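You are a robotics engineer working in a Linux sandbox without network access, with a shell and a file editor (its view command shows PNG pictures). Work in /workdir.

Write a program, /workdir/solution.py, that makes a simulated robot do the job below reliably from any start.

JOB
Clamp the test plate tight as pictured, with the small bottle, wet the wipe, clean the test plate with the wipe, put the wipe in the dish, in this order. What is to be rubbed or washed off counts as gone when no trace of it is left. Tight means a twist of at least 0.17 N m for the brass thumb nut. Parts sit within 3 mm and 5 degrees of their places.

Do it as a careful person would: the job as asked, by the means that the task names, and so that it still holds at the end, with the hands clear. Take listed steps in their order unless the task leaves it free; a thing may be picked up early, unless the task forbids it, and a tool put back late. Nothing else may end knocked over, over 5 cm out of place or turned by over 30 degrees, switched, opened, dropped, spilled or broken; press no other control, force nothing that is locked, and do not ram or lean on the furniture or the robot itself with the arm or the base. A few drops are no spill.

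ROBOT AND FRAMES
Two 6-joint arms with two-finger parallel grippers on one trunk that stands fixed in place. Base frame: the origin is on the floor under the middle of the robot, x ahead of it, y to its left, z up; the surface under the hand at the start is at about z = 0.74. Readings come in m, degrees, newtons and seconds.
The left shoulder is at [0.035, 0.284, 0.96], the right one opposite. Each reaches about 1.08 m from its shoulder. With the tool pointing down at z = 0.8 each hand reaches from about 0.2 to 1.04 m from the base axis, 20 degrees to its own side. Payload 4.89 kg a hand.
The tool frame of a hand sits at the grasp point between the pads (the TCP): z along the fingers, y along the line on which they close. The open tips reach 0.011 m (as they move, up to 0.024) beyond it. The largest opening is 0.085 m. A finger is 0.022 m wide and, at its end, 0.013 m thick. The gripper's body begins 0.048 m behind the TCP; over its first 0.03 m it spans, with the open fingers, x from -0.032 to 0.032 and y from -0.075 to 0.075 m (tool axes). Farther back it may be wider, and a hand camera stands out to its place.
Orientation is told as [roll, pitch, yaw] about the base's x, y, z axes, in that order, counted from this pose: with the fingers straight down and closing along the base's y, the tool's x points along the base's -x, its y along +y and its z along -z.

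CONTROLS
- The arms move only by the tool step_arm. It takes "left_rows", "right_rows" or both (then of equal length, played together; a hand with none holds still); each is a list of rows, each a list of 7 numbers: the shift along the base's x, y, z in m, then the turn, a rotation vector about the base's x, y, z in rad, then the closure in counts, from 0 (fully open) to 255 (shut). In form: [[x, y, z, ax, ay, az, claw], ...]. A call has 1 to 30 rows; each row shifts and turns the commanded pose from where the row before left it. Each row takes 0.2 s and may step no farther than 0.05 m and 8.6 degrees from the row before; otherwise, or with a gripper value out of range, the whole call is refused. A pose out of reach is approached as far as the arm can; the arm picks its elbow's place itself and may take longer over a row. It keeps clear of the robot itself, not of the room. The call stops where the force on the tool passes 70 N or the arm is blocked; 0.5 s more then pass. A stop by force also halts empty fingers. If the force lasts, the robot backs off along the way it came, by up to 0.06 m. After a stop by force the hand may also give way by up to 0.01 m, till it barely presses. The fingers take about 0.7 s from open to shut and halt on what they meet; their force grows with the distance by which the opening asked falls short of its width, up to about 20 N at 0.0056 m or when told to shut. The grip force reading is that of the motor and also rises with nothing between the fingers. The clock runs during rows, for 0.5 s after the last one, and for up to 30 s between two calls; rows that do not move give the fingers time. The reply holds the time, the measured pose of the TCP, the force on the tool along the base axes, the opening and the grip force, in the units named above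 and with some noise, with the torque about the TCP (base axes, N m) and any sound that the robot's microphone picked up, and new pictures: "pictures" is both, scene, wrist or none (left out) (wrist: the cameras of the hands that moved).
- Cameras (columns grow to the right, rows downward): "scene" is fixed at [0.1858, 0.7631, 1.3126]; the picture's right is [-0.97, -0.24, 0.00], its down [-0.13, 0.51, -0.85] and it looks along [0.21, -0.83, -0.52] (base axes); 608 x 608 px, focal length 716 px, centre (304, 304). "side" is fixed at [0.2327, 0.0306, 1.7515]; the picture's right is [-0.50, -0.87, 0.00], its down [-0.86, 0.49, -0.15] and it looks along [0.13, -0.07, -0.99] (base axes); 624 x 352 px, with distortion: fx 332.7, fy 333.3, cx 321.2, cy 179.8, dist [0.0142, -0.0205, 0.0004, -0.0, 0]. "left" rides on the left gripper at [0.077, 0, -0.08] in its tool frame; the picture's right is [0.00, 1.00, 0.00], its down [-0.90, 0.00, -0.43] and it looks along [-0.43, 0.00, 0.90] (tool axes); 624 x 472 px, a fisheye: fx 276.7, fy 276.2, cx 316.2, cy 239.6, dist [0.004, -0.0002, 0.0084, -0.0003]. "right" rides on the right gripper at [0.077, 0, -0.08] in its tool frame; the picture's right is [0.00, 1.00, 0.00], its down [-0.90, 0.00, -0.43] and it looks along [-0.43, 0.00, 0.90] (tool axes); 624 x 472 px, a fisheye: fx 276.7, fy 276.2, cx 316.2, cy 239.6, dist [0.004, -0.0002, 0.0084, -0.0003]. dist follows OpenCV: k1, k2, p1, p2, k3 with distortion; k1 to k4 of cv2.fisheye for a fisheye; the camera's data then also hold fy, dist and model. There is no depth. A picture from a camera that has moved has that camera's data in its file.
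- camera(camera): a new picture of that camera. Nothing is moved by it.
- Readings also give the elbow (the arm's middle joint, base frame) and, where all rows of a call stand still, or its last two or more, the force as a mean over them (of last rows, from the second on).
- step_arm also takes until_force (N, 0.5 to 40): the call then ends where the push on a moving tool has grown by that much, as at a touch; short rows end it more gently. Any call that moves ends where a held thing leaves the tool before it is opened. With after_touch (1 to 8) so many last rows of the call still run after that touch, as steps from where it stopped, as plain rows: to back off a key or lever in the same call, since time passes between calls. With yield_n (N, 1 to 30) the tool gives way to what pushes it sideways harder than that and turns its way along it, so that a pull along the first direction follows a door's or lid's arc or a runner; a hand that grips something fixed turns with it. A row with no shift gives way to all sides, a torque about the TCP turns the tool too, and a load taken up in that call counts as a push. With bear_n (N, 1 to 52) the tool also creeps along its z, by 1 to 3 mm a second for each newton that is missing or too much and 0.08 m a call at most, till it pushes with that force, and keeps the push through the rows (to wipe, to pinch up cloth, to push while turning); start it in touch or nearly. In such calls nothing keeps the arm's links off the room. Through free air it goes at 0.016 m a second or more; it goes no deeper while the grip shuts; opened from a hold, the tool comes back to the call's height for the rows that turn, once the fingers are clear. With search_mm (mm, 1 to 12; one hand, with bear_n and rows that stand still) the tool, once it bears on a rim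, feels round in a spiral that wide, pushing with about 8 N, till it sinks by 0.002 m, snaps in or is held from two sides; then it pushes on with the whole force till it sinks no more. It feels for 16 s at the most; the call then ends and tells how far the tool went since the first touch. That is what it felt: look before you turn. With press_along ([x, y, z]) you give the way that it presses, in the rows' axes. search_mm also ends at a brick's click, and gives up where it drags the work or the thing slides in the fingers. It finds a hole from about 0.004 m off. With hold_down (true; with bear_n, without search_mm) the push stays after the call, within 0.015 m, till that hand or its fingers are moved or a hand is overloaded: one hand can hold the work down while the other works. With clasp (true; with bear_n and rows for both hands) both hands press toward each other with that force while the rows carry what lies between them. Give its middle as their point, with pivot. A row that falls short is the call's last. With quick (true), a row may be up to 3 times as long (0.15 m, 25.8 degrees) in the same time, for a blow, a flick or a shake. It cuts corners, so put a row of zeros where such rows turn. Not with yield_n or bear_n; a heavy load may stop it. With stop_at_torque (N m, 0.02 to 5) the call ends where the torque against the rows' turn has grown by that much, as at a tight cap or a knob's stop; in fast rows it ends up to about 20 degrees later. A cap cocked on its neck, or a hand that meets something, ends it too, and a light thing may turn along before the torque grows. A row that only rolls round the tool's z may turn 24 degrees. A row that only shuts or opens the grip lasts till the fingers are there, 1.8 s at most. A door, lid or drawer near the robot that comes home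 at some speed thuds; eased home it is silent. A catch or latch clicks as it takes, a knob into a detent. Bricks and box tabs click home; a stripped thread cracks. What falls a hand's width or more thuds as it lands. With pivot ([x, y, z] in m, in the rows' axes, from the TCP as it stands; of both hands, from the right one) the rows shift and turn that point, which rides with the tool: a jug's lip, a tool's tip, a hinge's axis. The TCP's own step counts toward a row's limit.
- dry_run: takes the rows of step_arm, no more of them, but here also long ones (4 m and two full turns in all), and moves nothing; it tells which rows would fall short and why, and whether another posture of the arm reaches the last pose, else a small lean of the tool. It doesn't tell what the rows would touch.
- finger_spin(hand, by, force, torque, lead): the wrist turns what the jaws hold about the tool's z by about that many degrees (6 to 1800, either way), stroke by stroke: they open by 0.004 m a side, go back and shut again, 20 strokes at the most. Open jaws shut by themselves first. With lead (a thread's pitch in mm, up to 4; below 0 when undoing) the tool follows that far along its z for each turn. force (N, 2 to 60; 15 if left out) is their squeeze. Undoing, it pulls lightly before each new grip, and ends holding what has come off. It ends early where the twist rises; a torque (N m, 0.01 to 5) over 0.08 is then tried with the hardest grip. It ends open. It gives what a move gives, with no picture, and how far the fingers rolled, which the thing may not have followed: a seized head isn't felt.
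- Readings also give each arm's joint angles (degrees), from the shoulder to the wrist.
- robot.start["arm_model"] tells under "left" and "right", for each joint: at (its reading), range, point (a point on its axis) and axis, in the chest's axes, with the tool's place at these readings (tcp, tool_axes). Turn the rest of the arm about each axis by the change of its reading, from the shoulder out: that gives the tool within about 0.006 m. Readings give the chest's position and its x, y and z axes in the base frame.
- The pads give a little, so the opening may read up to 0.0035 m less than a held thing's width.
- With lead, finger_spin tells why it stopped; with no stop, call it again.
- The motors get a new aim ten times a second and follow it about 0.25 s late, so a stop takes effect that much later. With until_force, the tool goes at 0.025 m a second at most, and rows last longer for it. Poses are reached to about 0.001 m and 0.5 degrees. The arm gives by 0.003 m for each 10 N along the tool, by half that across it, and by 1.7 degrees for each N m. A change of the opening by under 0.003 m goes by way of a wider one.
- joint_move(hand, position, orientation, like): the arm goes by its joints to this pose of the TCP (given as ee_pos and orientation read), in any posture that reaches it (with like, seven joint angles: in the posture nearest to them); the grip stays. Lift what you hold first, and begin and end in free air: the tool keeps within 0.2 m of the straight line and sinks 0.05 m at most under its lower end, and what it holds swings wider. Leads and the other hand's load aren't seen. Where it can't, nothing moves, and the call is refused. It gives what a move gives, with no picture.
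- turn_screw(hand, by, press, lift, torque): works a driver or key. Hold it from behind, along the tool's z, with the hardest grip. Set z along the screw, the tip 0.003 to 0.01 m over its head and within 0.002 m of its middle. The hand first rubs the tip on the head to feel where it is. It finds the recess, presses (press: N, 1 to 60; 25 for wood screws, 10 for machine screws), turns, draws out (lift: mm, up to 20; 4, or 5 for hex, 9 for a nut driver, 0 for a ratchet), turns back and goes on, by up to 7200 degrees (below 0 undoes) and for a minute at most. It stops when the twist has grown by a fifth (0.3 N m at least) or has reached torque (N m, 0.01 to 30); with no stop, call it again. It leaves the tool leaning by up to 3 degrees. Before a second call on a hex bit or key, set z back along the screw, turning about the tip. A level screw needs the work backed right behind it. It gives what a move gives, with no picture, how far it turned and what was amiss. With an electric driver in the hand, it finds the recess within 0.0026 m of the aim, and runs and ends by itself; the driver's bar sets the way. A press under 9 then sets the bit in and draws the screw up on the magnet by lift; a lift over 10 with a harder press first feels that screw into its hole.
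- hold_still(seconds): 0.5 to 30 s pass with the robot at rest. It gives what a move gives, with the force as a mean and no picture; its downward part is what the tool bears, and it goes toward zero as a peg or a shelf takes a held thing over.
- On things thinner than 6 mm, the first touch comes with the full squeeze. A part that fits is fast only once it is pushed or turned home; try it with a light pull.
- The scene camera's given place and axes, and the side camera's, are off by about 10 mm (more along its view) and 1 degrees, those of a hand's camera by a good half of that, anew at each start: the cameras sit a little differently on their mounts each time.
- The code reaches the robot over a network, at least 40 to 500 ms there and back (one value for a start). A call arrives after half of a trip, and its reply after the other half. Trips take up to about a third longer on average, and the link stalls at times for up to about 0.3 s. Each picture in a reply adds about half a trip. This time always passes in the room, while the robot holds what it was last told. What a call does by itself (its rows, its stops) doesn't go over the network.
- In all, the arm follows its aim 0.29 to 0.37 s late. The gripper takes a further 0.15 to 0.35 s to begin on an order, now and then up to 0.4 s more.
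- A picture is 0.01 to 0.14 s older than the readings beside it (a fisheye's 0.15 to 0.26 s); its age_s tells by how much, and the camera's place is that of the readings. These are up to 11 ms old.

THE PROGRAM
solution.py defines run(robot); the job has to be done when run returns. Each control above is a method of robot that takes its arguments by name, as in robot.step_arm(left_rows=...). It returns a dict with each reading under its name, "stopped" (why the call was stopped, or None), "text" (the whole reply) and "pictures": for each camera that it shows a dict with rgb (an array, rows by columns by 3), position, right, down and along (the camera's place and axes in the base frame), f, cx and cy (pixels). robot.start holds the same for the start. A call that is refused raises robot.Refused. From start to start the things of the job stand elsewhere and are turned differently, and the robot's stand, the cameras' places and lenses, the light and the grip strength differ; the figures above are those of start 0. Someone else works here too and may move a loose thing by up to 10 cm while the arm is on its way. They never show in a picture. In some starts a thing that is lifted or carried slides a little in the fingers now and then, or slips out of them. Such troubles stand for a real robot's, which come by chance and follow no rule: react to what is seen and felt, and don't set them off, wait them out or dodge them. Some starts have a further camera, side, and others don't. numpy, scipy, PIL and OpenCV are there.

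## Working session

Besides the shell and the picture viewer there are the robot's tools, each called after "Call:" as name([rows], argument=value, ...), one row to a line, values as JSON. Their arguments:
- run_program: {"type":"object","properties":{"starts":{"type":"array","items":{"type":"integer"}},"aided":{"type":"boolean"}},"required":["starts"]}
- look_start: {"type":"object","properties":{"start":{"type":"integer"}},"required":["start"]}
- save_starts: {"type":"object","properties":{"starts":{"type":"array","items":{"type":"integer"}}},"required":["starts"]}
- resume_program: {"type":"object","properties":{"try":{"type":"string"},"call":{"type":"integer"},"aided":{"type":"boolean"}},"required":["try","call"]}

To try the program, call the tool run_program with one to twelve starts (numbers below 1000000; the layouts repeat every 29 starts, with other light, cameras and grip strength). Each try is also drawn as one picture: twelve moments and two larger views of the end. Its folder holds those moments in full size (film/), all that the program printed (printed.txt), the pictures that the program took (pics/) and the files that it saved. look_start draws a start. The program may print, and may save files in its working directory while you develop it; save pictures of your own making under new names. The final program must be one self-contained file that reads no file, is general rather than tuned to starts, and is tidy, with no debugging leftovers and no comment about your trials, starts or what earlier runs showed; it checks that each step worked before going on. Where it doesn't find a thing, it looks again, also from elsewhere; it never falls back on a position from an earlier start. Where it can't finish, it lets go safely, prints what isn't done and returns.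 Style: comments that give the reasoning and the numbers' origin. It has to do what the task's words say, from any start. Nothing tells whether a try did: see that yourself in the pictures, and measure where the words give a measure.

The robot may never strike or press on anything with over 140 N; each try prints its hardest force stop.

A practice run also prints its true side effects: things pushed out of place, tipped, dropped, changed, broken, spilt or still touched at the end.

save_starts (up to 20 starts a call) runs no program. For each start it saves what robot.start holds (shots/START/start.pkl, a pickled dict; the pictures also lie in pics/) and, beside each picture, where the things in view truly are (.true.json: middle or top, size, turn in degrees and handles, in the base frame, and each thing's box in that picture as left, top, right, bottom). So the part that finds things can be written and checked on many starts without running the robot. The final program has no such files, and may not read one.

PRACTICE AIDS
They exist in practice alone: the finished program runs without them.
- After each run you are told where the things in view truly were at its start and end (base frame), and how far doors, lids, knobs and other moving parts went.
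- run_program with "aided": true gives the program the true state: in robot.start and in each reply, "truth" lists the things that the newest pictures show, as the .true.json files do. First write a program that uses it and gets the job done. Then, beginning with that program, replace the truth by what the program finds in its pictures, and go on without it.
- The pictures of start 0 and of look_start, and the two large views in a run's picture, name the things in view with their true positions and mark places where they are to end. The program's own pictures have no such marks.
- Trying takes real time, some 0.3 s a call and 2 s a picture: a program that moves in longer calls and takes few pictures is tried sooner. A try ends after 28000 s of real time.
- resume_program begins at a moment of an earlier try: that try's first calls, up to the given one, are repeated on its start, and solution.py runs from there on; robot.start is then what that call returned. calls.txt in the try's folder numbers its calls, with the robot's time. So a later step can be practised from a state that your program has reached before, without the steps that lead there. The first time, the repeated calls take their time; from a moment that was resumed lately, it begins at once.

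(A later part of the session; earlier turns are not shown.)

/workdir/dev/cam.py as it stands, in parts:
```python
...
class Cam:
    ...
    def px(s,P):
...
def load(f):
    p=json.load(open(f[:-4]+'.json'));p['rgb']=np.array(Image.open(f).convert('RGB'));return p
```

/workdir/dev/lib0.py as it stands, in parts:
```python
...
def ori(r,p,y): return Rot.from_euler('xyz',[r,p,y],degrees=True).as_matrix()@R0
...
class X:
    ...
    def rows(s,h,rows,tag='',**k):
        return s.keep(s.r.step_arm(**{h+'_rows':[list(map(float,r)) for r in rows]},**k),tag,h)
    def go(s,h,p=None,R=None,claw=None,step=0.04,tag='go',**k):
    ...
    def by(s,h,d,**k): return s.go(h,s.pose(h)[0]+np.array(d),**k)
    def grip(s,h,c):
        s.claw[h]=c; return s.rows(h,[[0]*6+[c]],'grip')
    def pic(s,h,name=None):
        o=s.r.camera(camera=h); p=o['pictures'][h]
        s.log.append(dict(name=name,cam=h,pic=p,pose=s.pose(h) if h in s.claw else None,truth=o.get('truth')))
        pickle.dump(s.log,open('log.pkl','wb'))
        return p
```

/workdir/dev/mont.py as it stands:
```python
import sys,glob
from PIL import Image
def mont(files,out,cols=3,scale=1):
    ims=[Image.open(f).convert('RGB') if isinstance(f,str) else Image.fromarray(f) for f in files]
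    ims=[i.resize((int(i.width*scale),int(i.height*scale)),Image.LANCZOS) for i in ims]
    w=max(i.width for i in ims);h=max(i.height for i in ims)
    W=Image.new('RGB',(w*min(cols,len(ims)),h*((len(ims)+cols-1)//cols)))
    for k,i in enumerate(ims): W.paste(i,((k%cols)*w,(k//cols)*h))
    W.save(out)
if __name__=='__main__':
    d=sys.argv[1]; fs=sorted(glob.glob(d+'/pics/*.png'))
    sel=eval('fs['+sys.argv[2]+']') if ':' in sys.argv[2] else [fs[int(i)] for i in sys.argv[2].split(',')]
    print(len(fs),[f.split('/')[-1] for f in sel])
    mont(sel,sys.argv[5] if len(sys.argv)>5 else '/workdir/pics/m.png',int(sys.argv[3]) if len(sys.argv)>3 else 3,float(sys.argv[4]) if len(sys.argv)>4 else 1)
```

View /workdir/pics/m.png

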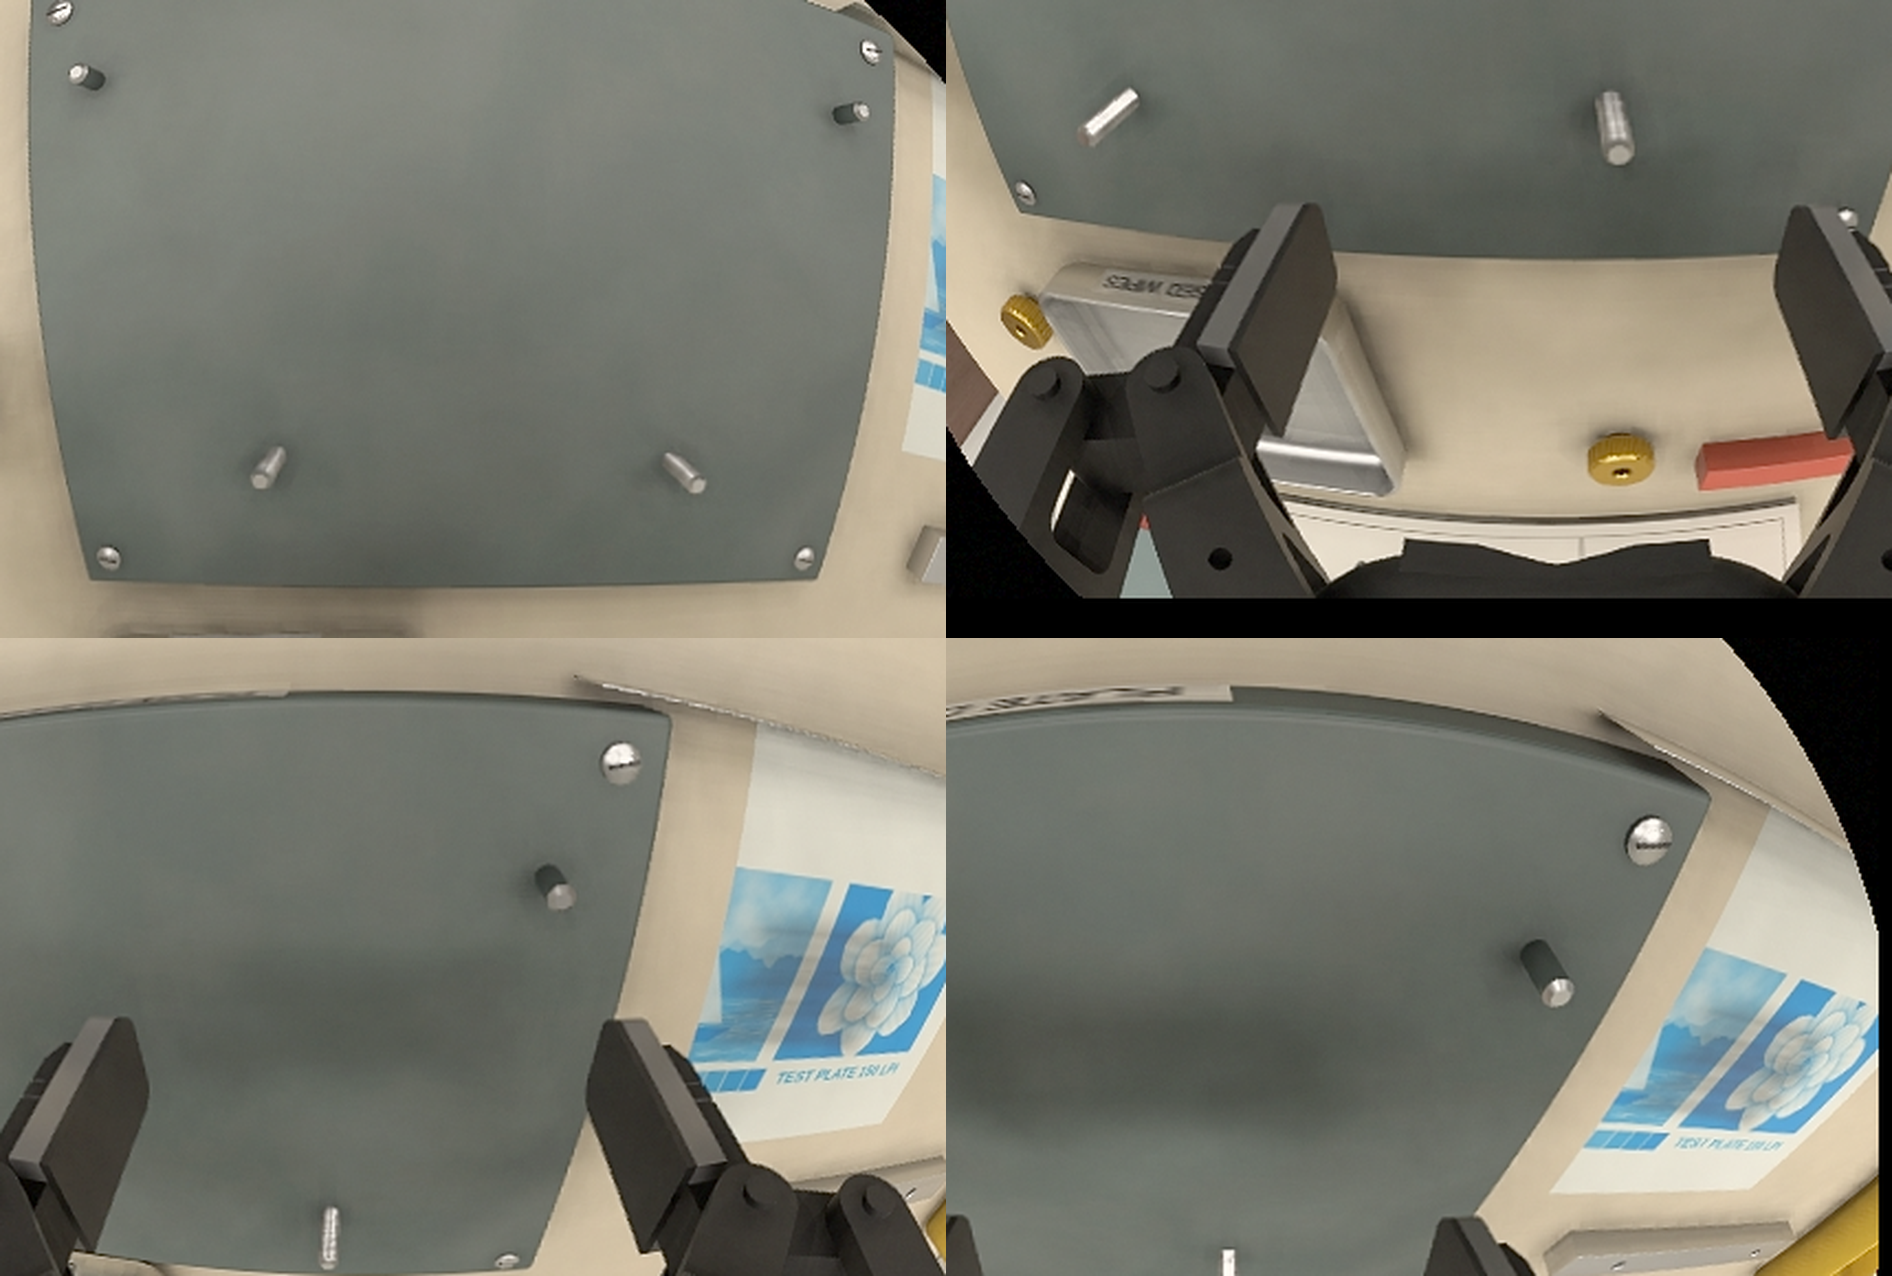

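```bash
cd /workdir; cat > dev/e2.py <<'E'
def run(robot):
    x=X(robot)
    x.go('left',[0.45,0.45,1.05])
    def still(h,n=3): return x.rows(h,[[0]*6+[x.claw[h]]]*n,'still')
    for h in('right','left'):
        for (p,o) in [([0.44,-0.06,0.93],(0,0,0)),([0.40,-0.06,0.86],(0,0,0)),([0.35,-0.13,0.87],(0,0,-70)),([0.35,0.01,0.87],(0,0,70)),([0.33,-0.06,0.87],(0,20,0)),([0.33,-0.01,0.84],(0,10,110)),([0.43,-0.06,0.80],(0,0,0)),([0.35,-0.06,0.80],(0,0,0))]:
            x.go(h,p,ori(*o)); 
            if o==(0,0,0):
                still(h,1);still(h,1)
            still(h); x.pic(h,'cal')
        if h=='right':
            for c in (0,100,150,180,220,255):
                x.grip(h,c); x.go(h,[0.35,-0.06,0.785]); 
                x.by(h,[0,0,-0.04],until_force=3,step=0.002,tag='touch%d'%c); still(h); x.by(h,[0,0,0.02])
            x.grip(h,0)
            x.go(h,[0.35,-0.1,1.0]); x.go(h,[0.4,-0.4,1.05])
E
cat dev/lib0.py dev/e2.py > solution.py
```

```text
(no output)
```

Call:
run_program(starts=[3], aided=true)

```text
start 3: the program ran to its end; ended at 131 s after 98 calls; force stops 0; side effects: none; picture: runs/004_start3/film.png
truly, at the start (base frame, m): test plate middle [0.346, 0.209, 0.749], turned -89.0 degrees; head clamp bar middle [0.461, 0.255, 0.746], turned -92.0 degrees; tail clamp bar middle [0.523, 0.138, 0.747], turned -85.0 degrees; brass thumb nut middle [0.391, -0.246, 0.747], turned -42.0 degrees; brass thumb nut middle [0.582, 0.122, 0.747], turned -120.0 degrees; small bottle middle [0.524, -0.283, 0.813], turned -145.0 degrees; wipe middle [0.302, -0.26, 0.743]; waste top [0.559, -0.142, 0.744], turned -110.0 degrees; small bottle flip lid middle [0.542, -0.309, 0.902], turned to 130.0 degrees (shut 0.0, open 140.0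); small bottle cap middle [0.524, -0.283, 0.88], turned -145.0 degrees; keeper cap middle [0.402, 0.59, 0.874], turned -90.0 degrees; scrap tray middle [0.402, 0.455, 0.757], turned -90.0 degrees; dish middle [0.559, -0.142, 0.751], turned -110.0 degrees; leaflet middle [0.751, 0.035, 0.873], turned -91.0 degrees; leaflet middle [0.691, 0.695, 0.873], turned -90.0 degrees; gum pipe middle [0.402, 0.695, 0.853], turned -90.0 degrees
truly, at the end (base frame, m): test plate middle [0.346, 0.209, 0.749], turned -89.0 degrees; head clamp bar middle [0.461, 0.255, 0.746], turned -92.0 degrees; tail clamp bar middle [0.523, 0.138, 0.747], turned -85.0 degrees; brass thumb nut middle [0.391, -0.246, 0.747], turned -42.0 degrees; brass thumb nut middle [0.582, 0.122, 0.747], turned -120.0 degrees; small bottle middle [0.524, -0.283, 0.813], turned -145.0 degrees; wipe middle [0.302, -0.26, 0.743]; waste top [0.559, -0.142, 0.744], turned -110.0 degrees; small bottle flip lid middle [0.542, -0.309, 0.902], turned to 130.0 degrees (shut 0.0, open 140.0); dish middle [0.559, -0.142, 0.751], turned -110.0 degrees; small bottle cap middle [0.524, -0.283, 0.88], turned -145.0 degrees; leaflet middle [0.751, 0.035, 0.873], turned -91.0 degrees
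truly, parts that move: small bottle flip lid turns from 0 (shut) to 140 (open) degrees: 130 at the start, 130 to 130 on the way, 130 at the end
ut the tool's z of: [280.0, -60.0]"]
still t 109.9 [0.3498, 0.0107, 0.8698] [-0.3, -0.2, 69.7] F [0.3, 0.3, 0.6] T [0.0, -0.01, -0.03] op 0.0852 0.1 stop None ["left joints allow a turn about the tool's z of: [280.0, -60.0]"]
go t 112.8 [0.3299, -0.06, 0.8705] [0.1, 19.8, 0.3] F [-1.1, -1.0, -0.4] T [0.0, -0.02, -0.01] op 0.0852 0.1 stop None ["left joints allow a turn about the tool's z of: [210.0, -130.0]"]
still t 114.2 [0.33, -0.0601, 0.8705] [0.1, 19.8, 0.3] F [-0.5, 0.9, -0.2] T [-0.03, -0.01, -0.03] op 0.0852 0.0 stop None ["left joints allow a turn about the tool's z of: [210.0, -130.0]"]
go t 117.9 [0.3301, -0.0098, 0.8394] [0.1, 10.4, 110.1] F [0.0, 0.4, 0.1] T [0.01, 0.0, -0.01] op 0.0852 0.1 stop None ["left joints allow a turn about the tool's z of: [320.0, -20.0]"]
still t 119.2 [0.3302, -0.0098, 0.8394] [0.1, 10.3, 110.0] F [0.4, 0.4, 0.6] T [0.04, 0.04, -0.01] op 0.0852 0.0 stop None ["left joints allow a turn about the tool's z of: [320.0, -20.0]"]
go t 122.9 [0.4288, -0.0608, 0.8009] [0.0, 0.0, -0.3] F [0.0, -0.2, 0.2] T [-0.05, -0.01, 0.02] op 0.0852 0.1 stop None ["left joints allow a turn about the tool's z of: [210.0, -130.0]"]
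still t 123.9 [0.4287, -0.0606, 0.8009] [0.0, -0.1, -0.2] F [-0.2, -0.6, 0.7] T [-0.02, -0.01, -0.01] op 0.0852 0.0 stop None ["left joints allow a turn about the tool's z of: [210.0, -130.0]"]
still t 124.8 [0.4287, -0.0606, 0.8009] [0.0, -0.1, -0.2] F [0.0, 0.3, 0.4] T [-0.01, 0.01, -0.01] op 0.0852 0.0 stop None ["left joints allow a turn about the tool's z of: [210.0, -130.0]"]
still t 126.2 [0.4287, -0.0606, 0.8009] [0.0, -0.1, -0.2] F [-0.8, -0.3, -0.3] T [-0.01, 0.03, 0.0] op 0.0852 0.1 stop None ["left joints allow a turn about the tool's z of: [210.0, -130.0]"]
go t 127.5 [0.3514, -0.059, 0.7982] [0.0, -0.2, 0.4] F [0.3, -0.1, 1.2] T [-0.02, -0.01, 0.01] op 0.0852 0.0 stop None ["left joints allow a turn about the tool's z of: [220.0, -130.0]"]
still t 128.5 [0.3514, -0.0591, 0.7982] [0.0, 0.0, 0.4] F [0.1, 0.1, 0.6] T [-0.02, 0.0, -0.01] op 0.0852 0.1 stop None ["left joints allow a turn about the tool's z of: [220.0, -130.0]"]
still t 129.4 [0.3514, -0.0591, 0.7982] [0.0, 0.0, 0.4] F [-0.3, -0.2, 1.0] T [-0.02, 0.0, 0.01] op 0.0852 0.2 stop None ["left joints allow a turn about the tool's z of: [220.0, -130.0]"]
still t 130.8 [0.3514, -0.0591, 0.7982] [0.0, -0.1, 0.4] F [-0.1, 0.3, -0.8] T [0.0, -0.02, -0.02] op 0.0852 0.0 stop None ["left joints allow a turn about the tool's z of: [220.0, -130.0]"]
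```

```bash
cd /workdir; sed 's/\["\(right\|left\) joints[^]]*\]"\]//; s/ T \[[^]]*\]//' runs/004_start3/printed.txt | head -64 | cut -c1-170
```

```text
go t 1.8 [0.4509, 0.4501, 1.0492] [-0.1, -0.2, 0.0] F [-0.1, 0.3, 0.5] op 0.0852 0.1 stop None 
go t 4.4 [0.4395, -0.06, 0.9299] [-0.1, -0.1, 0.0] F [1.1, 0.1, 0.2] op 0.0854 0.0 stop None 
still t 5.3 [0.4398, -0.0603, 0.93] [0.0, 0.0, 0.0] F [0.4, -1.1, 0.0] op 0.0854 0.0 stop None 
still t 6.3 [0.4398, -0.0603, 0.9299] [0.0, 0.0, 0.0] F [1.7, -0.2, 1.2] op 0.0854 0.0 stop None 
still t 7.6 [0.4398, -0.0603, 0.9299] [0.0, 0.0, 0.0] F [-0.3, 0.2, -0.2] op 0.0854 0.0 stop None 
go t 9.1 [0.3997, -0.0596, 0.8596] [0.0, 0.0, 0.0] F [-0.8, 0.3, 0.7] op 0.0854 0.0 stop None 
still t 10.1 [0.3997, -0.0597, 0.8595] [0.0, 0.0, 0.0] F [0.7, 1.0, 0.4] op 0.0854 0.1 stop None 
still t 11.1 [0.3996, -0.0597, 0.8595] [0.0, 0.0, 0.0] F [-0.8, -1.2, -0.4] op 0.0854 0.0 stop None 
still t 12.4 [0.3996, -0.0597, 0.8595] [0.0, 0.0, 0.0] F [0.3, 0.2, 0.1] op 0.0854 0.0 stop None 
go t 15.2 [0.3506, -0.13, 0.8703] [-0.1, 0.0, -70.2] F [-0.3, 0.5, 0.8] op 0.0854 0.1 stop None 
still t 16.5 [0.3508, -0.1299, 0.8704] [0.0, 0.0, -70.1] F [0.2, -0.2, 0.1] op 0.0854 0.1 stop None 
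go t 21.1 [0.3501, 0.0107, 0.8703] [0.0, -0.1, 70.0] F [0.7, -0.1, -0.1] op 0.0854 0.1 stop None 
still t 22.4 [0.3502, 0.0109, 0.8702] [0.0, 0.0, 70.1] F [0.8, 0.1, -0.4] op 0.0854 0.0 stop None 
go t 25.3 [0.33, -0.06, 0.8706] [-0.1, 19.8, 0.0] F [-0.7, -0.1, -0.6] op 0.0854 0.1 stop None 
still t 26.7 [0.33, -0.0599, 0.8705] [-0.1, 19.8, 0.1] F [-1.0, 0.5, -1.2] op 0.0854 0.1 stop None 
go t 30.4 [0.3298, -0.01, 0.84] [0.2, 10.1, 109.8] F [0.0, -0.1, 0.5] op 0.0854 0.1 stop None 
still t 31.7 [0.33, -0.01, 0.8402] [0.2, 10.1, 109.8] F [0.4, -0.6, -0.4] op 0.0854 0.0 stop None 
go t 35.5 [0.4291, -0.0599, 0.7988] [0.0, 0.2, 0.0] F [0.0, -0.1, -0.7] op 0.0854 0.1 stop None 
still t 36.5 [0.4291, -0.06, 0.7987] [0.0, 0.2, 0.1] F [0.2, 0.3, 0.1] op 0.0854 0.1 stop None 
still t 37.5 [0.4291, -0.06, 0.7987] [0.0, 0.2, 0.1] F [0.9, -0.5, -0.2] op 0.0854 0.2 stop None 
still t 38.8 [0.4291, -0.06, 0.7987] [0.0, 0.2, 0.1] F [-0.2, -0.5, -1.0] op 0.0854 0.1 stop None 
go t 40.1 [0.3507, -0.0606, 0.7998] [-0.1, -0.4, 0.0] F [-0.7, 0.2, -0.9] op 0.0854 0.0 stop None 
still t 41.0 [0.3509, -0.0605, 0.7999] [-0.1, -0.2, 0.1] F [-0.4, 1.3, 0.7] op 0.0854 0.0 stop None 
still t 42.0 [0.3509, -0.0605, 0.7999] [-0.1, -0.3, 0.1] F [0.1, 0.0, -0.1] op 0.0854 0.0 stop None 
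still t 43.4 [0.3509, -0.0605, 0.7999] [-0.1, -0.3, 0.1] F [-0.9, 0.0, 0.1] op 0.0854 0.1 stop None 
grip t 44.5 [0.3509, -0.0605, 0.7999] [-0.1, -0.3, 0.1] F [-0.1, -0.7, 0.1] op 0.0854 0.1 stop None 
go t 45.4 [0.3502, -0.0597, 0.7852] [-0.1, -0.2, 0.1] F [-0.9, -0.4, -0.4] op 0.0854 0.0 stop None 
touch0 t 48.4 [0.3492, -0.0595, 0.7668] [0.0, -0.2, 0.1] F [0.6, 0.5, -0.1] op 0.0854 0.7 stop stopped in row 12 (right hand): the force on the tool changed by as much as
still t 49.8 [0.3492, -0.0595, 0.7668] [-0.1, -0.2, 0.1] F [-0.5, 0.2, 0.3] op 0.0854 0.5 stop None 
go t 50.7 [0.3491, -0.0597, 0.7875] [-0.1, -0.3, 0.1] F [-0.2, -0.6, 0.4] op 0.0854 0.2 stop None 
grip t 52.1 [0.3491, -0.0597, 0.7875] [-0.1, -0.3, 0.1] F [-0.4, -0.1, -0.1] op 0.0523 0.0 stop None 
go t 53.0 [0.3502, -0.0598, 0.7841] [-0.1, -0.3, 0.1] F [-0.8, 0.3, -0.1] op 0.0523 0.0 stop None 
touch100 t 54.9 [0.3505, -0.0598, 0.7766] [0.0, -0.2, 0.1] F [-0.1, -0.5, 0.7] op 0.0523 0.1 stop stopped in row 7 (right hand): the force on the tool changed by as much 
still t 56.3 [0.3504, -0.0598, 0.7766] [-0.1, -0.3, 0.1] F [0.0, 0.5, -0.6] op 0.0523 0.0 stop None 
go t 57.2 [0.3501, -0.0599, 0.7961] [0.0, -0.3, 0.1] F [-0.1, -0.5, 0.4] op 0.0523 0.2 stop None 
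grip t 58.6 [0.3502, -0.0599, 0.7962] [0.0, -0.3, 0.1] F [0.1, 0.8, -0.7] op 0.0351 0.0 stop None 
go t 59.5 [0.3505, -0.0598, 0.7856] [-0.1, -0.3, 0.1] F [-1.6, -0.6, -0.4] op 0.0351 0.1 stop None 
touch150 t 61.3 [0.3502, -0.0598, 0.7792] [0.0, -0.3, 0.1] F [-0.3, -0.6, 0.2] op 0.0351 0.0 stop stopped in row 6 (right hand): the force on the tool changed by as much 
still t 62.6 [0.3502, -0.0598, 0.7792] [0.0, -0.3, 0.1] F [0.4, 0.1, 1.1] op 0.0351 0.0 stop None 
go t 63.6 [0.3499, -0.0603, 0.7987] [0.0, -0.3, 0.1] F [-0.5, 0.3, 0.2] op 0.0351 0.1 stop None 
grip t 65.0 [0.3499, -0.0603, 0.7989] [0.0, -0.3, 0.1] F [0.6, 0.3, -0.2] op 0.0251 0.1 stop None 
go t 65.9 [0.3502, -0.0591, 0.7855] [-0.1, -0.3, 0.1] F [0.0, 0.2, -0.8] op 0.0251 0.0 stop None 
touch180 t 67.6 [0.3505, -0.0602, 0.78] [0.0, -0.3, 0.1] F [-0.8, -0.3, 0.7] op 0.0251 0.0 stop stopped in row 5 (right hand): the force on the tool changed by as much as
still t 68.9 [0.3505, -0.0602, 0.78] [0.0, -0.3, 0.1] F [0.5, 0.6, 0.5] op 0.0251 0.1 stop None 
go t 69.9 [0.35, -0.0595, 0.7997] [0.0, -0.4, 0.1] F [-0.3, 0.4, 0.5] op 0.0251 0.2 stop None 
grip t 71.2 [0.3501, -0.0595, 0.7997] [0.0, -0.3, 0.1] F [0.8, 0.0, 0.7] op 0.0112 0.1 stop None 
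go t 72.2 [0.3504, -0.0605, 0.7851] [0.0, -0.3, 0.1] F [0.1, 0.5, 0.1] op 0.0112 0.1 stop None 
touch220 t 73.7 [0.3503, -0.0605, 0.7803] [0.0, -0.3, 0.1] F [-0.4, -0.9, 0.4] op 0.0112 0.1 stop stopped in row 5 (right hand): the force on the tool changed by as much 
still t 75.1 [0.3502, -0.0605, 0.7803] [0.0, -0.3, 0.1] F [0.0, 0.0, 2.1] op 0.0112 0.0 stop None 
go t 76.0 [0.3497, -0.0605, 0.8009] [0.0, -0.3, 0.1] F [-0.3, -0.6, 0.2] op 0.0112 0.0 stop None 
grip t 77.6 [0.3497, -0.0605, 0.801] [0.0, -0.3, 0.1] F [-0.8, 0.3, -0.3] op 0.0 31.9 stop None 
go t 78.6 [0.3502, -0.0596, 0.7847] [-0.1, -0.3, 0.1] F [0.1, 0.6, -1.0] op 0.0 31.5 stop None 
touch255 t 80.1 [0.3504, -0.0596, 0.78] [0.0, -0.3, 0.1] F [0.1, 0.4, 0.4] op 0.0 31.8 stop stopped in row 5 (right hand): the force on the tool changed by as much as was
still t 81.4 [0.3508, -0.0597, 0.7801] [0.0, -0.3, 0.1] F [-0.4, -0.6, 0.2] op 0.0 31.7 stop None 
go t 82.4 [0.3503, -0.06, 0.8006] [0.0, -0.3, 0.1] F [-0.7, 0.2, -0.1] op 0.0 31.6 stop None 
grip t 84.1 [0.3504, -0.0599, 0.8007] [0.0, -0.3, 0.1] F [1.0, 0.1, 0.5] op 0.0853 0.0 stop None 
go t 86.1 [0.3498, -0.1007, 0.9995] [0.1, -0.2, 0.1] F [0.2, -0.1, -1.1] op 0.0853 0.1 stop None 
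go t 88.5 [0.4002, -0.3988, 1.0501] [0.2, -0.2, 0.1] F [-0.2, 0.3, -0.1] op 0.0853 0.1 stop None 
go t 92.0 [0.4381, -0.0588, 0.9308] [0.1, 0.0, 0.0] F [0.0, -1.1, -0.2] op 0.0852 0.1 stop None 
still t 93.0 [0.4384, -0.0585, 0.9307] [0.0, 0.0, 0.0] F [-0.5, 0.4, -0.3] op 0.0852 0.1 stop None 
still t 93.9 [0.4384, -0.0585, 0.9307] [0.0, 0.0, 0.0] F [-0.3, 0.1, -0.4] op 0.0852 0.0 stop None 
still t 95.3 [0.4385, -0.0585, 0.9307] [0.0, 0.0, 0.0] F [0.3, -0.7, 0.6] op 0.0852 0.1 stop None 
go t 96.8 [0.4008, -0.0601, 0.8594] [0.0, 0.0, 0.0] F [-0.9, 0.1, 0.0] op 0.0852 0.0 stop None 
still t 97.8 [0.401, -0.0601, 0.8597] [0.0, 0.0, 0.0] F [1.0, 0.5, 0.4] op 0.0852 0.1 stop None 
```

```bash
cd /workdir; cat > dev/cal1.py <<'E'
import sys,pickle
from cam import *
from scipy.spatial.transform import Rotation as Rot
from scipy.optimize import least_squares
from scipy.ndimage import map_coordinates
import copy
L=pickle.load(open(sys.argv[1],'rb'))
def fix(c,m):
    d=copy.copy(c); d.C=c.C+c.R@m[:3]; d.R=c.R@Rot.from_rotvec(m[3:6]).as_matrix(); 
    if len(m)>6: d.f=c.f*(1+m[6])
    return d
def edgepts(b,side,t):
    x,y,a,hx,hy,z=b[:6]
    ex=np.array([np.cos(a),np.sin(a),0]);ey=np.array([-np.sin(a),np.cos(a),0])
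    n,u,h,l=[(ex,ey,hx,hy),(ey,ex,hy,hx),(-ex,ey,hx,hy),(-ey,ex,hy,hx)][side]
    return np.array([x,y,z])+n*h+u*(t[:,None]*l),n,u
def fingers(q):
    return ((q[:,1]>280)&(((q[:,0]<235)|(q[:,0]>395))))|(q[:,1]>400)|(np.hypot(q[:,0]-316,q[:,1]-240)>300)|(q[:,1]<6)
def measure(c,b,W):
    g=c.rgb[...,0].astype(float); out=[]
    for side in range(4):
        t=np.linspace(-.94,.94,80);P,n,u=edgepts(b,side,t)
        if (c.C-P[0])@n>-0.01: continue
        q=c.px(P);tq=c.px(P+u*1e-3)-q;tq/=np.linalg.norm(tq,axis=1)[:,None];nq=tq[:,::-1]*[1,-1]
        nq*=np.sign(((c.px(P+n*1e-3)-q)*nq).sum(1))[:,None]
        s=np.arange(-W-3,W+3.01,.25)
        pr=0
        for o in(-1,0,1):
            S=q[:,None]+nq[:,None]*s[None,:,None]+tq[:,None]*o
            pr=pr+map_coordinates(g,[S[...,1],S[...,0]],order=1,mode='nearest')/3
        d=pr[:,8:]-pr[:,:-8];sd=s[4:-4];k=d[:,8:-8].argmax(1)+8
        idx=k[:,None]+np.arange(-8,9);w=np.take_along_axis(d,idx,1);pk=w[:,8].copy();w=np.clip(w-.4*pk[:,None],0,None)
        off=(w*sd[idx]).sum(1)/(w.sum(1)+1e-9)
        ok=(pk>25)&~fingers(q)
        out.append((side,t[ok],(q+nq*off[:,None])[ok],nq[ok]))
    return out
for h in('right','left'):
    cams=[Cam(l['pic']) for l in L if l['cam']==h]
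    x=np.array([0.352,-0.06,0,.1,.135,.756, 0,0,0,0,0,0,0, 0,0.,0,0])
    for W in(20,10,4,2,2):
        obs=[measure(fix(c,x[6:13]),x[:6],W) for c in cams]
        def res(x,split=False):
            r=[]
            for c,ob in zip(cams,obs):
                d=fix(c,x[6:13]);d.c=d.c+x[15:17];rr=[]
                for side,t,q,nq in ob:
                    P,n,u=edgepts(x,side,t)
                    v=P-d.C; m=np.cross(v,u);m/=np.linalg.norm(m,axis=1)[:,None];m*=np.sign(m@n)[:,None]
                    P=P+x[14]*(m-n-np.array([0,0,1]))
                    rr.append(((d.px(P)-q)*nq).sum(1)+x[13])
                r.append(np.concatenate(rr))
            return r if split else np.concatenate(r+[x[12:17]*np.array(eval(sys.argv[2]))])
        x=least_squares(res,x,loss='cauchy',f_scale=max(.3,W/8),x_scale=[1e-3]*13+[.1,1e-3,.3,.3]).x
    print(h,'base',x[:6].round(5),'mount mm',(x[6:9]*1e3).round(2),'deg',np.degrees(x[9:12]).round(2),'f,bias,r,c',x[12:].round(4))
    print([(len(r),np.median(abs(r)).round(2)) for r in res(x,True)])
    pickle.dump(x,open(f'/tmp/cal_{h}.pkl','wb'))
E
cd dev; python3 cal1.py ../runs/004_start3/log.pkl "[1e6,1e3,1e7,1e3,1e3]";python3 cal1.py ../runs/004_start3/log.pkl "[1e6,0,0,1e3,1e3]"; python3 cal1.py ../runs/004_start3/log.pkl "[0,0,0,0,0]"; cd ..; python3 dev/mont.py runs/004_start3 4:12 4 0.75
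```

```text
right base [ 0.35213 -0.04903  0.00117  0.09975  0.13473  0.75518] mount mm [ 2.25  1.34 -9.68] deg [-0.45  0.32 -0.  ] f,bias,r,c [ 0.  0.  0. -0.  0.]
[(320, np.float64(0.1)), (320, np.float64(0.08)), (231, np.float64(0.09)), (246, np.float64(0.17)), (206, np.float64(0.12)), (239, np.float64(0.12)), (158, np.float64(0.17)), (214, np.float64(0.25))]
left base [ 0.35237 -0.04887  0.00106  0.09952  0.13444  0.75601] mount mm [ 2.46 -2.31  2.62] deg [0.17 0.39 0.35] f,bias,r,c [-0. -0.  0. -0.  0.]
[(293, np.float64(0.13)), (281, np.float64(0.1)), (223, np.float64(0.08)), (234, np.float64(0.13)), (197, np.float64(0.09)), (223, np.float64(0.08)), (140, np.float64(0.19)), (204, np.float64(0.16))]
right base [ 3.5218e-01 -4.9100e-02  6.2000e-04  9.9990e-02  1.3500e-01  7.5643e-01] mount mm [ 2.33  0.89 -9.29] deg [-0.51  0.3   0.02] f,bias,r,c [-0.      0.3792  0.004  -0.      0.    ]
[(307, np.float64(0.06)), (317, np.float64(0.09)), (229, np.float64(0.09)), (244, np.float64(0.16)), (205, np.float64(0.12)), (237, np.float64(0.12)), (155, np.float64(0.18)), (211, np.float64(0.17))]
left base [ 0.35241 -0.04888  0.00106  0.09989  0.13488  0.75643] mount mm [ 2.43 -2.6   2.89] deg [0.13 0.39 0.36] f,bias,r,c [ 0.     -0.0472  0.0019 -0.      0.    ]
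[(289, np.float64(0.14)), (280, np.float64(0.1)), (222, np.float64(0.07)), (232, np.float64(0.12)), (196, np.float64(0.1)), (220, np.float64(0.08)), (140, np.float64(0.2)), (203, np.float64(0.15))]
right base [ 0.35215 -0.04909  0.00097  0.10006  0.13504  0.75676] mount mm [ 2.12  1.33 -9.88] deg [-0.74  0.11 -0.02] f,bias,r,c [ 0.0015  0.1566  0.0038 -1.1393  1.482 ]
[(292, np.float64(0.07)), (320, np.float64(0.09)), (229, np.float64(0.09)), (243, np.float64(0.18)), (205, np.float64(0.11)), (188, np.float64(0.14)), (147, np.float64(0.24)), (214, np.float64(0.17))]
left base [ 0.35241 -0.04887  0.00095  0.10017  0.13521  0.75672] mount mm [ 2.09 -2.16  1.81] deg [-0.01  0.1   0.32] f,bias,r,c [ 3.6000e-03 -5.7830e-01  1.4000e-03 -1.6549e+00  1.0182e+00]
[(281, np.float64(0.09)), (275, np.float64(0.08)), (215, np.float64(0.09)), (180, np.float64(0.2)), (191, np.float64(0.06)), (191, np.float64(0.08)), (129, np.float64(0.15)), (190, np.float64(0.12))]
20 ['007_right.png', '013_right.png', '017_right.png', '021_right.png', '024_right.png', '028_right.png', '034_right.png', '040_right.png']
```

View /workdir/pics/m.png

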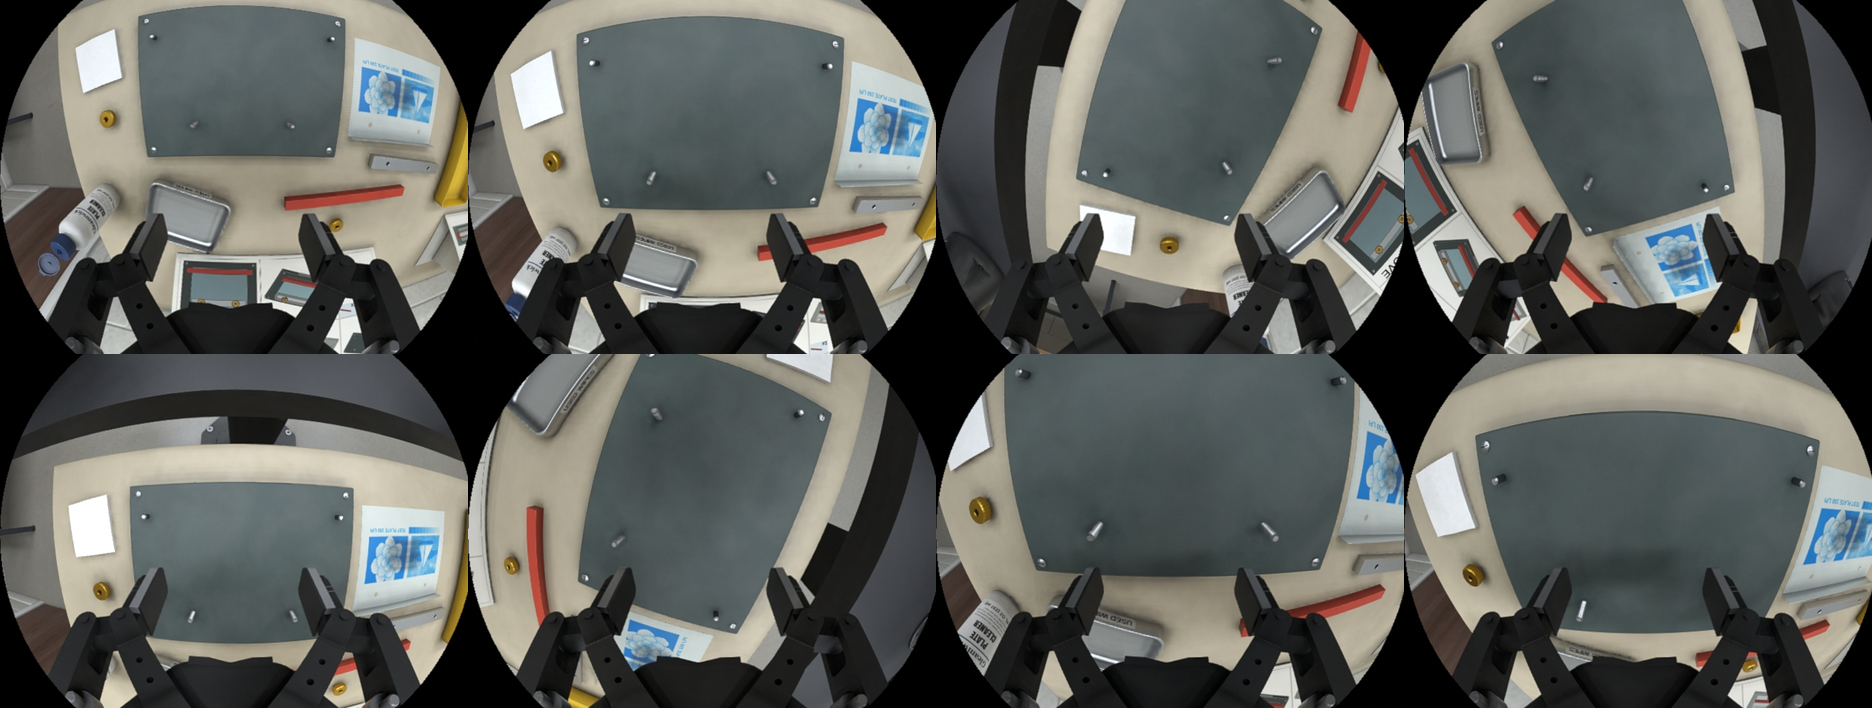

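```bash
cd /workdir/dev; python3 cal1.py ../runs/004_start3/log.pkl "[1e6,1e3,0,1e3,1e3]" | grep base; cat > m2.py <<'E'
import pickle,copy
from cam import *
from mont import mont
from scipy.spatial.transform import Rotation as Rot
def fix(c,m):
    d=copy.copy(c); d.C=c.C+c.R@m[:3]; d.R=c.R@Rot.from_rotvec(m[3:6]).as_matrix(); return d
L=pickle.load(open('../runs/004_start3/log.pkl','rb'))
cams=[fix(Cam(l['pic']),pickle.load(open(f'/tmp/cal_{l["cam"]}.pkl','rb'))[6:12]) for l in L]
B=np.array([.3522,-.049,0])
def crop(c,P,pts,r=22,s=6):
    q=c.px(P);x0,y0=(q-r).round().astype(int)
    im=np.pad(c.rgb,((400,400),(400,400),(0,0)))[y0+400:y0+400+2*r,x0+400:x0+400+2*r]
    im=(255*(im/255.)**.7).astype(np.uint8)
    im=cv2.resize(im,None,fx=s,fy=s,interpolation=cv2.INTER_CUBIC)
    for p in c.px(pts): cv2.circle(im,tuple(((p-[x0,y0]+.5)*s-.5).round().astype(int).tolist()),1,(255,0,0),-1)
    return im
def ring(P,r,n=10): a=np.linspace(0,2*np.pi,n,endpoint=False);return P+r*np.stack([np.cos(a),np.sin(a),0*a],1)
ims=[]
import sys
sx,sy,sh,px,py,ph=map(float,sys.argv[1:7])
for P,h,sel in ((B+[sx,sy,.756],sh,(1,2,3,6,7,14)),(B+[sx,-sy,.756],sh,(1,2,3,6,7,14)),(B+[px,py,.756],ph,(1,3,5,6,7,15)),(B+[px,-py,.756],ph,(1,2,5,6,7,15))):
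    for i in sel: ims.append(crop(cams[i],P+[0,0,h/2],np.r_[ring(P,.003),ring(P+[0,0,h],.0022)]))
mont(ims,'../pics/m.png',6)
E
python3 m2.py .060 .06 .023 -.06 .11 .011
```

```text
right base [ 3.5219e-01 -4.9080e-02  5.2000e-04  1.0022e-01  1.3526e-01  7.5625e-01] mount mm [ 2.33  0.94 -9.36] deg [-0.5   0.3   0.02] f,bias,r,c [ 0.      0.      0.0033 -0.      0.    ]
left base [ 0.35241 -0.04888  0.00105  0.09986  0.13485  0.75642] mount mm [ 2.43 -2.61  2.9 ] deg [0.13 0.39 0.36] f,bias,r,c [ 0.    -0.     0.002 -0.     0.   ]
```

View /workdir/pics/m.png

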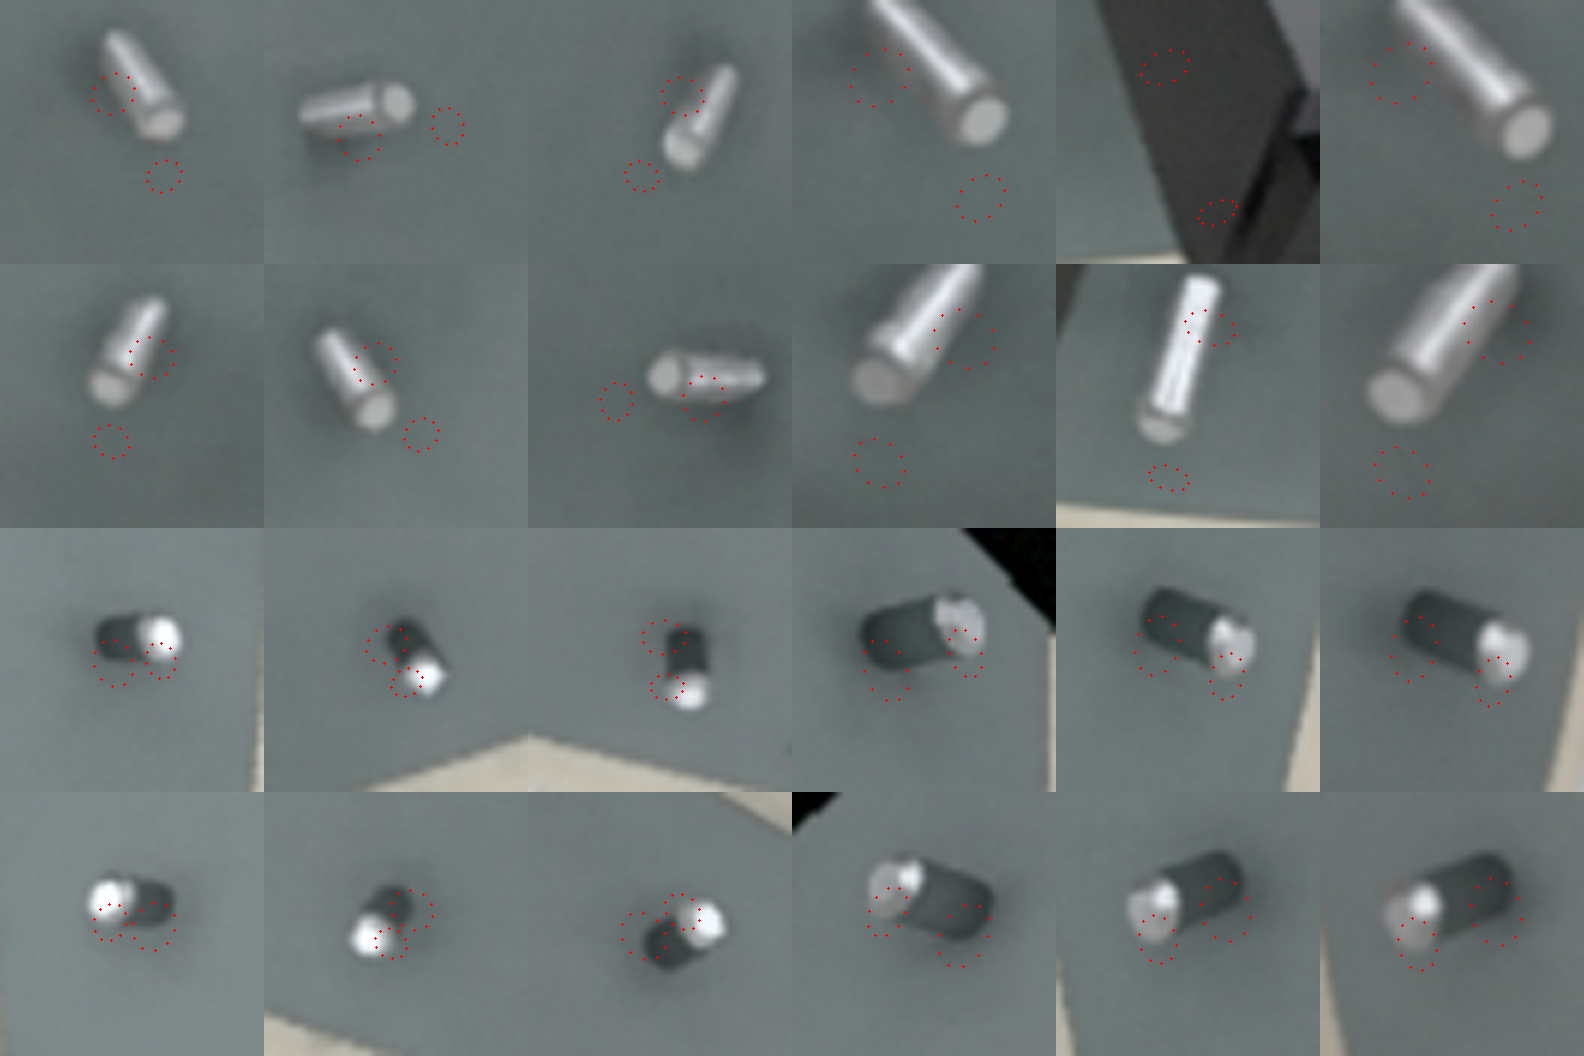

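```bash
cd /workdir/dev; cat >> m2.py <<'E'
if len(sys.argv)>7:
  from scipy.optimize import least_squares
  obs=[[(162,122),(397,102),(683,150),(983,121),None,(1527,131)],[(109,387),(374,411),(665,376),(879,381),(1161,428),(1399,399)],[(161,638),(425,677),(689,692),(962,625),(1232,646),(1504,652)],[(110,898),(371,937),(704,922),(893,886),(1152,912),(1411,918)]]
  for j,(P,h,sel) in enumerate(((B+[sx,sy,.756],sh,(1,2,3,6,7,14)),(B+[sx,-sy,.756],sh,(1,2,3,6,7,14)),(B+[px,py,.756],ph,(1,3,5,6,7,15)),(B+[px,-py,.756],ph,(1,2,5,6,7,15)))):
    Q=[(cams[i],(cams[i].px(P+[0,0,h/2])-22).round()+(np.array(o)%264+.5)/6-.5) for i,o in zip(sel,obs[j]) if o]
    r=least_squares(lambda X:np.concatenate([c.px(X)-q for c,q in Q]),P);print((r.x-B-[0,0,.756]).round(5),r.fun.std().round(2))
E
python3 m2.py .060 .06 .023 -.06 .11 .011 1
```

```text
[0.05282 0.05854 0.02343] 0.4
[ 0.05434 -0.06002  0.02057] 0.57
[-0.06279  0.10988  0.01117] 0.3
[-0.06249 -0.10975  0.01122] 0.35
```

```bash
cd /workdir/dev; python3 m2.py .054 .06 .021 -.063 .11 .0115
```

```text
(no output)
```

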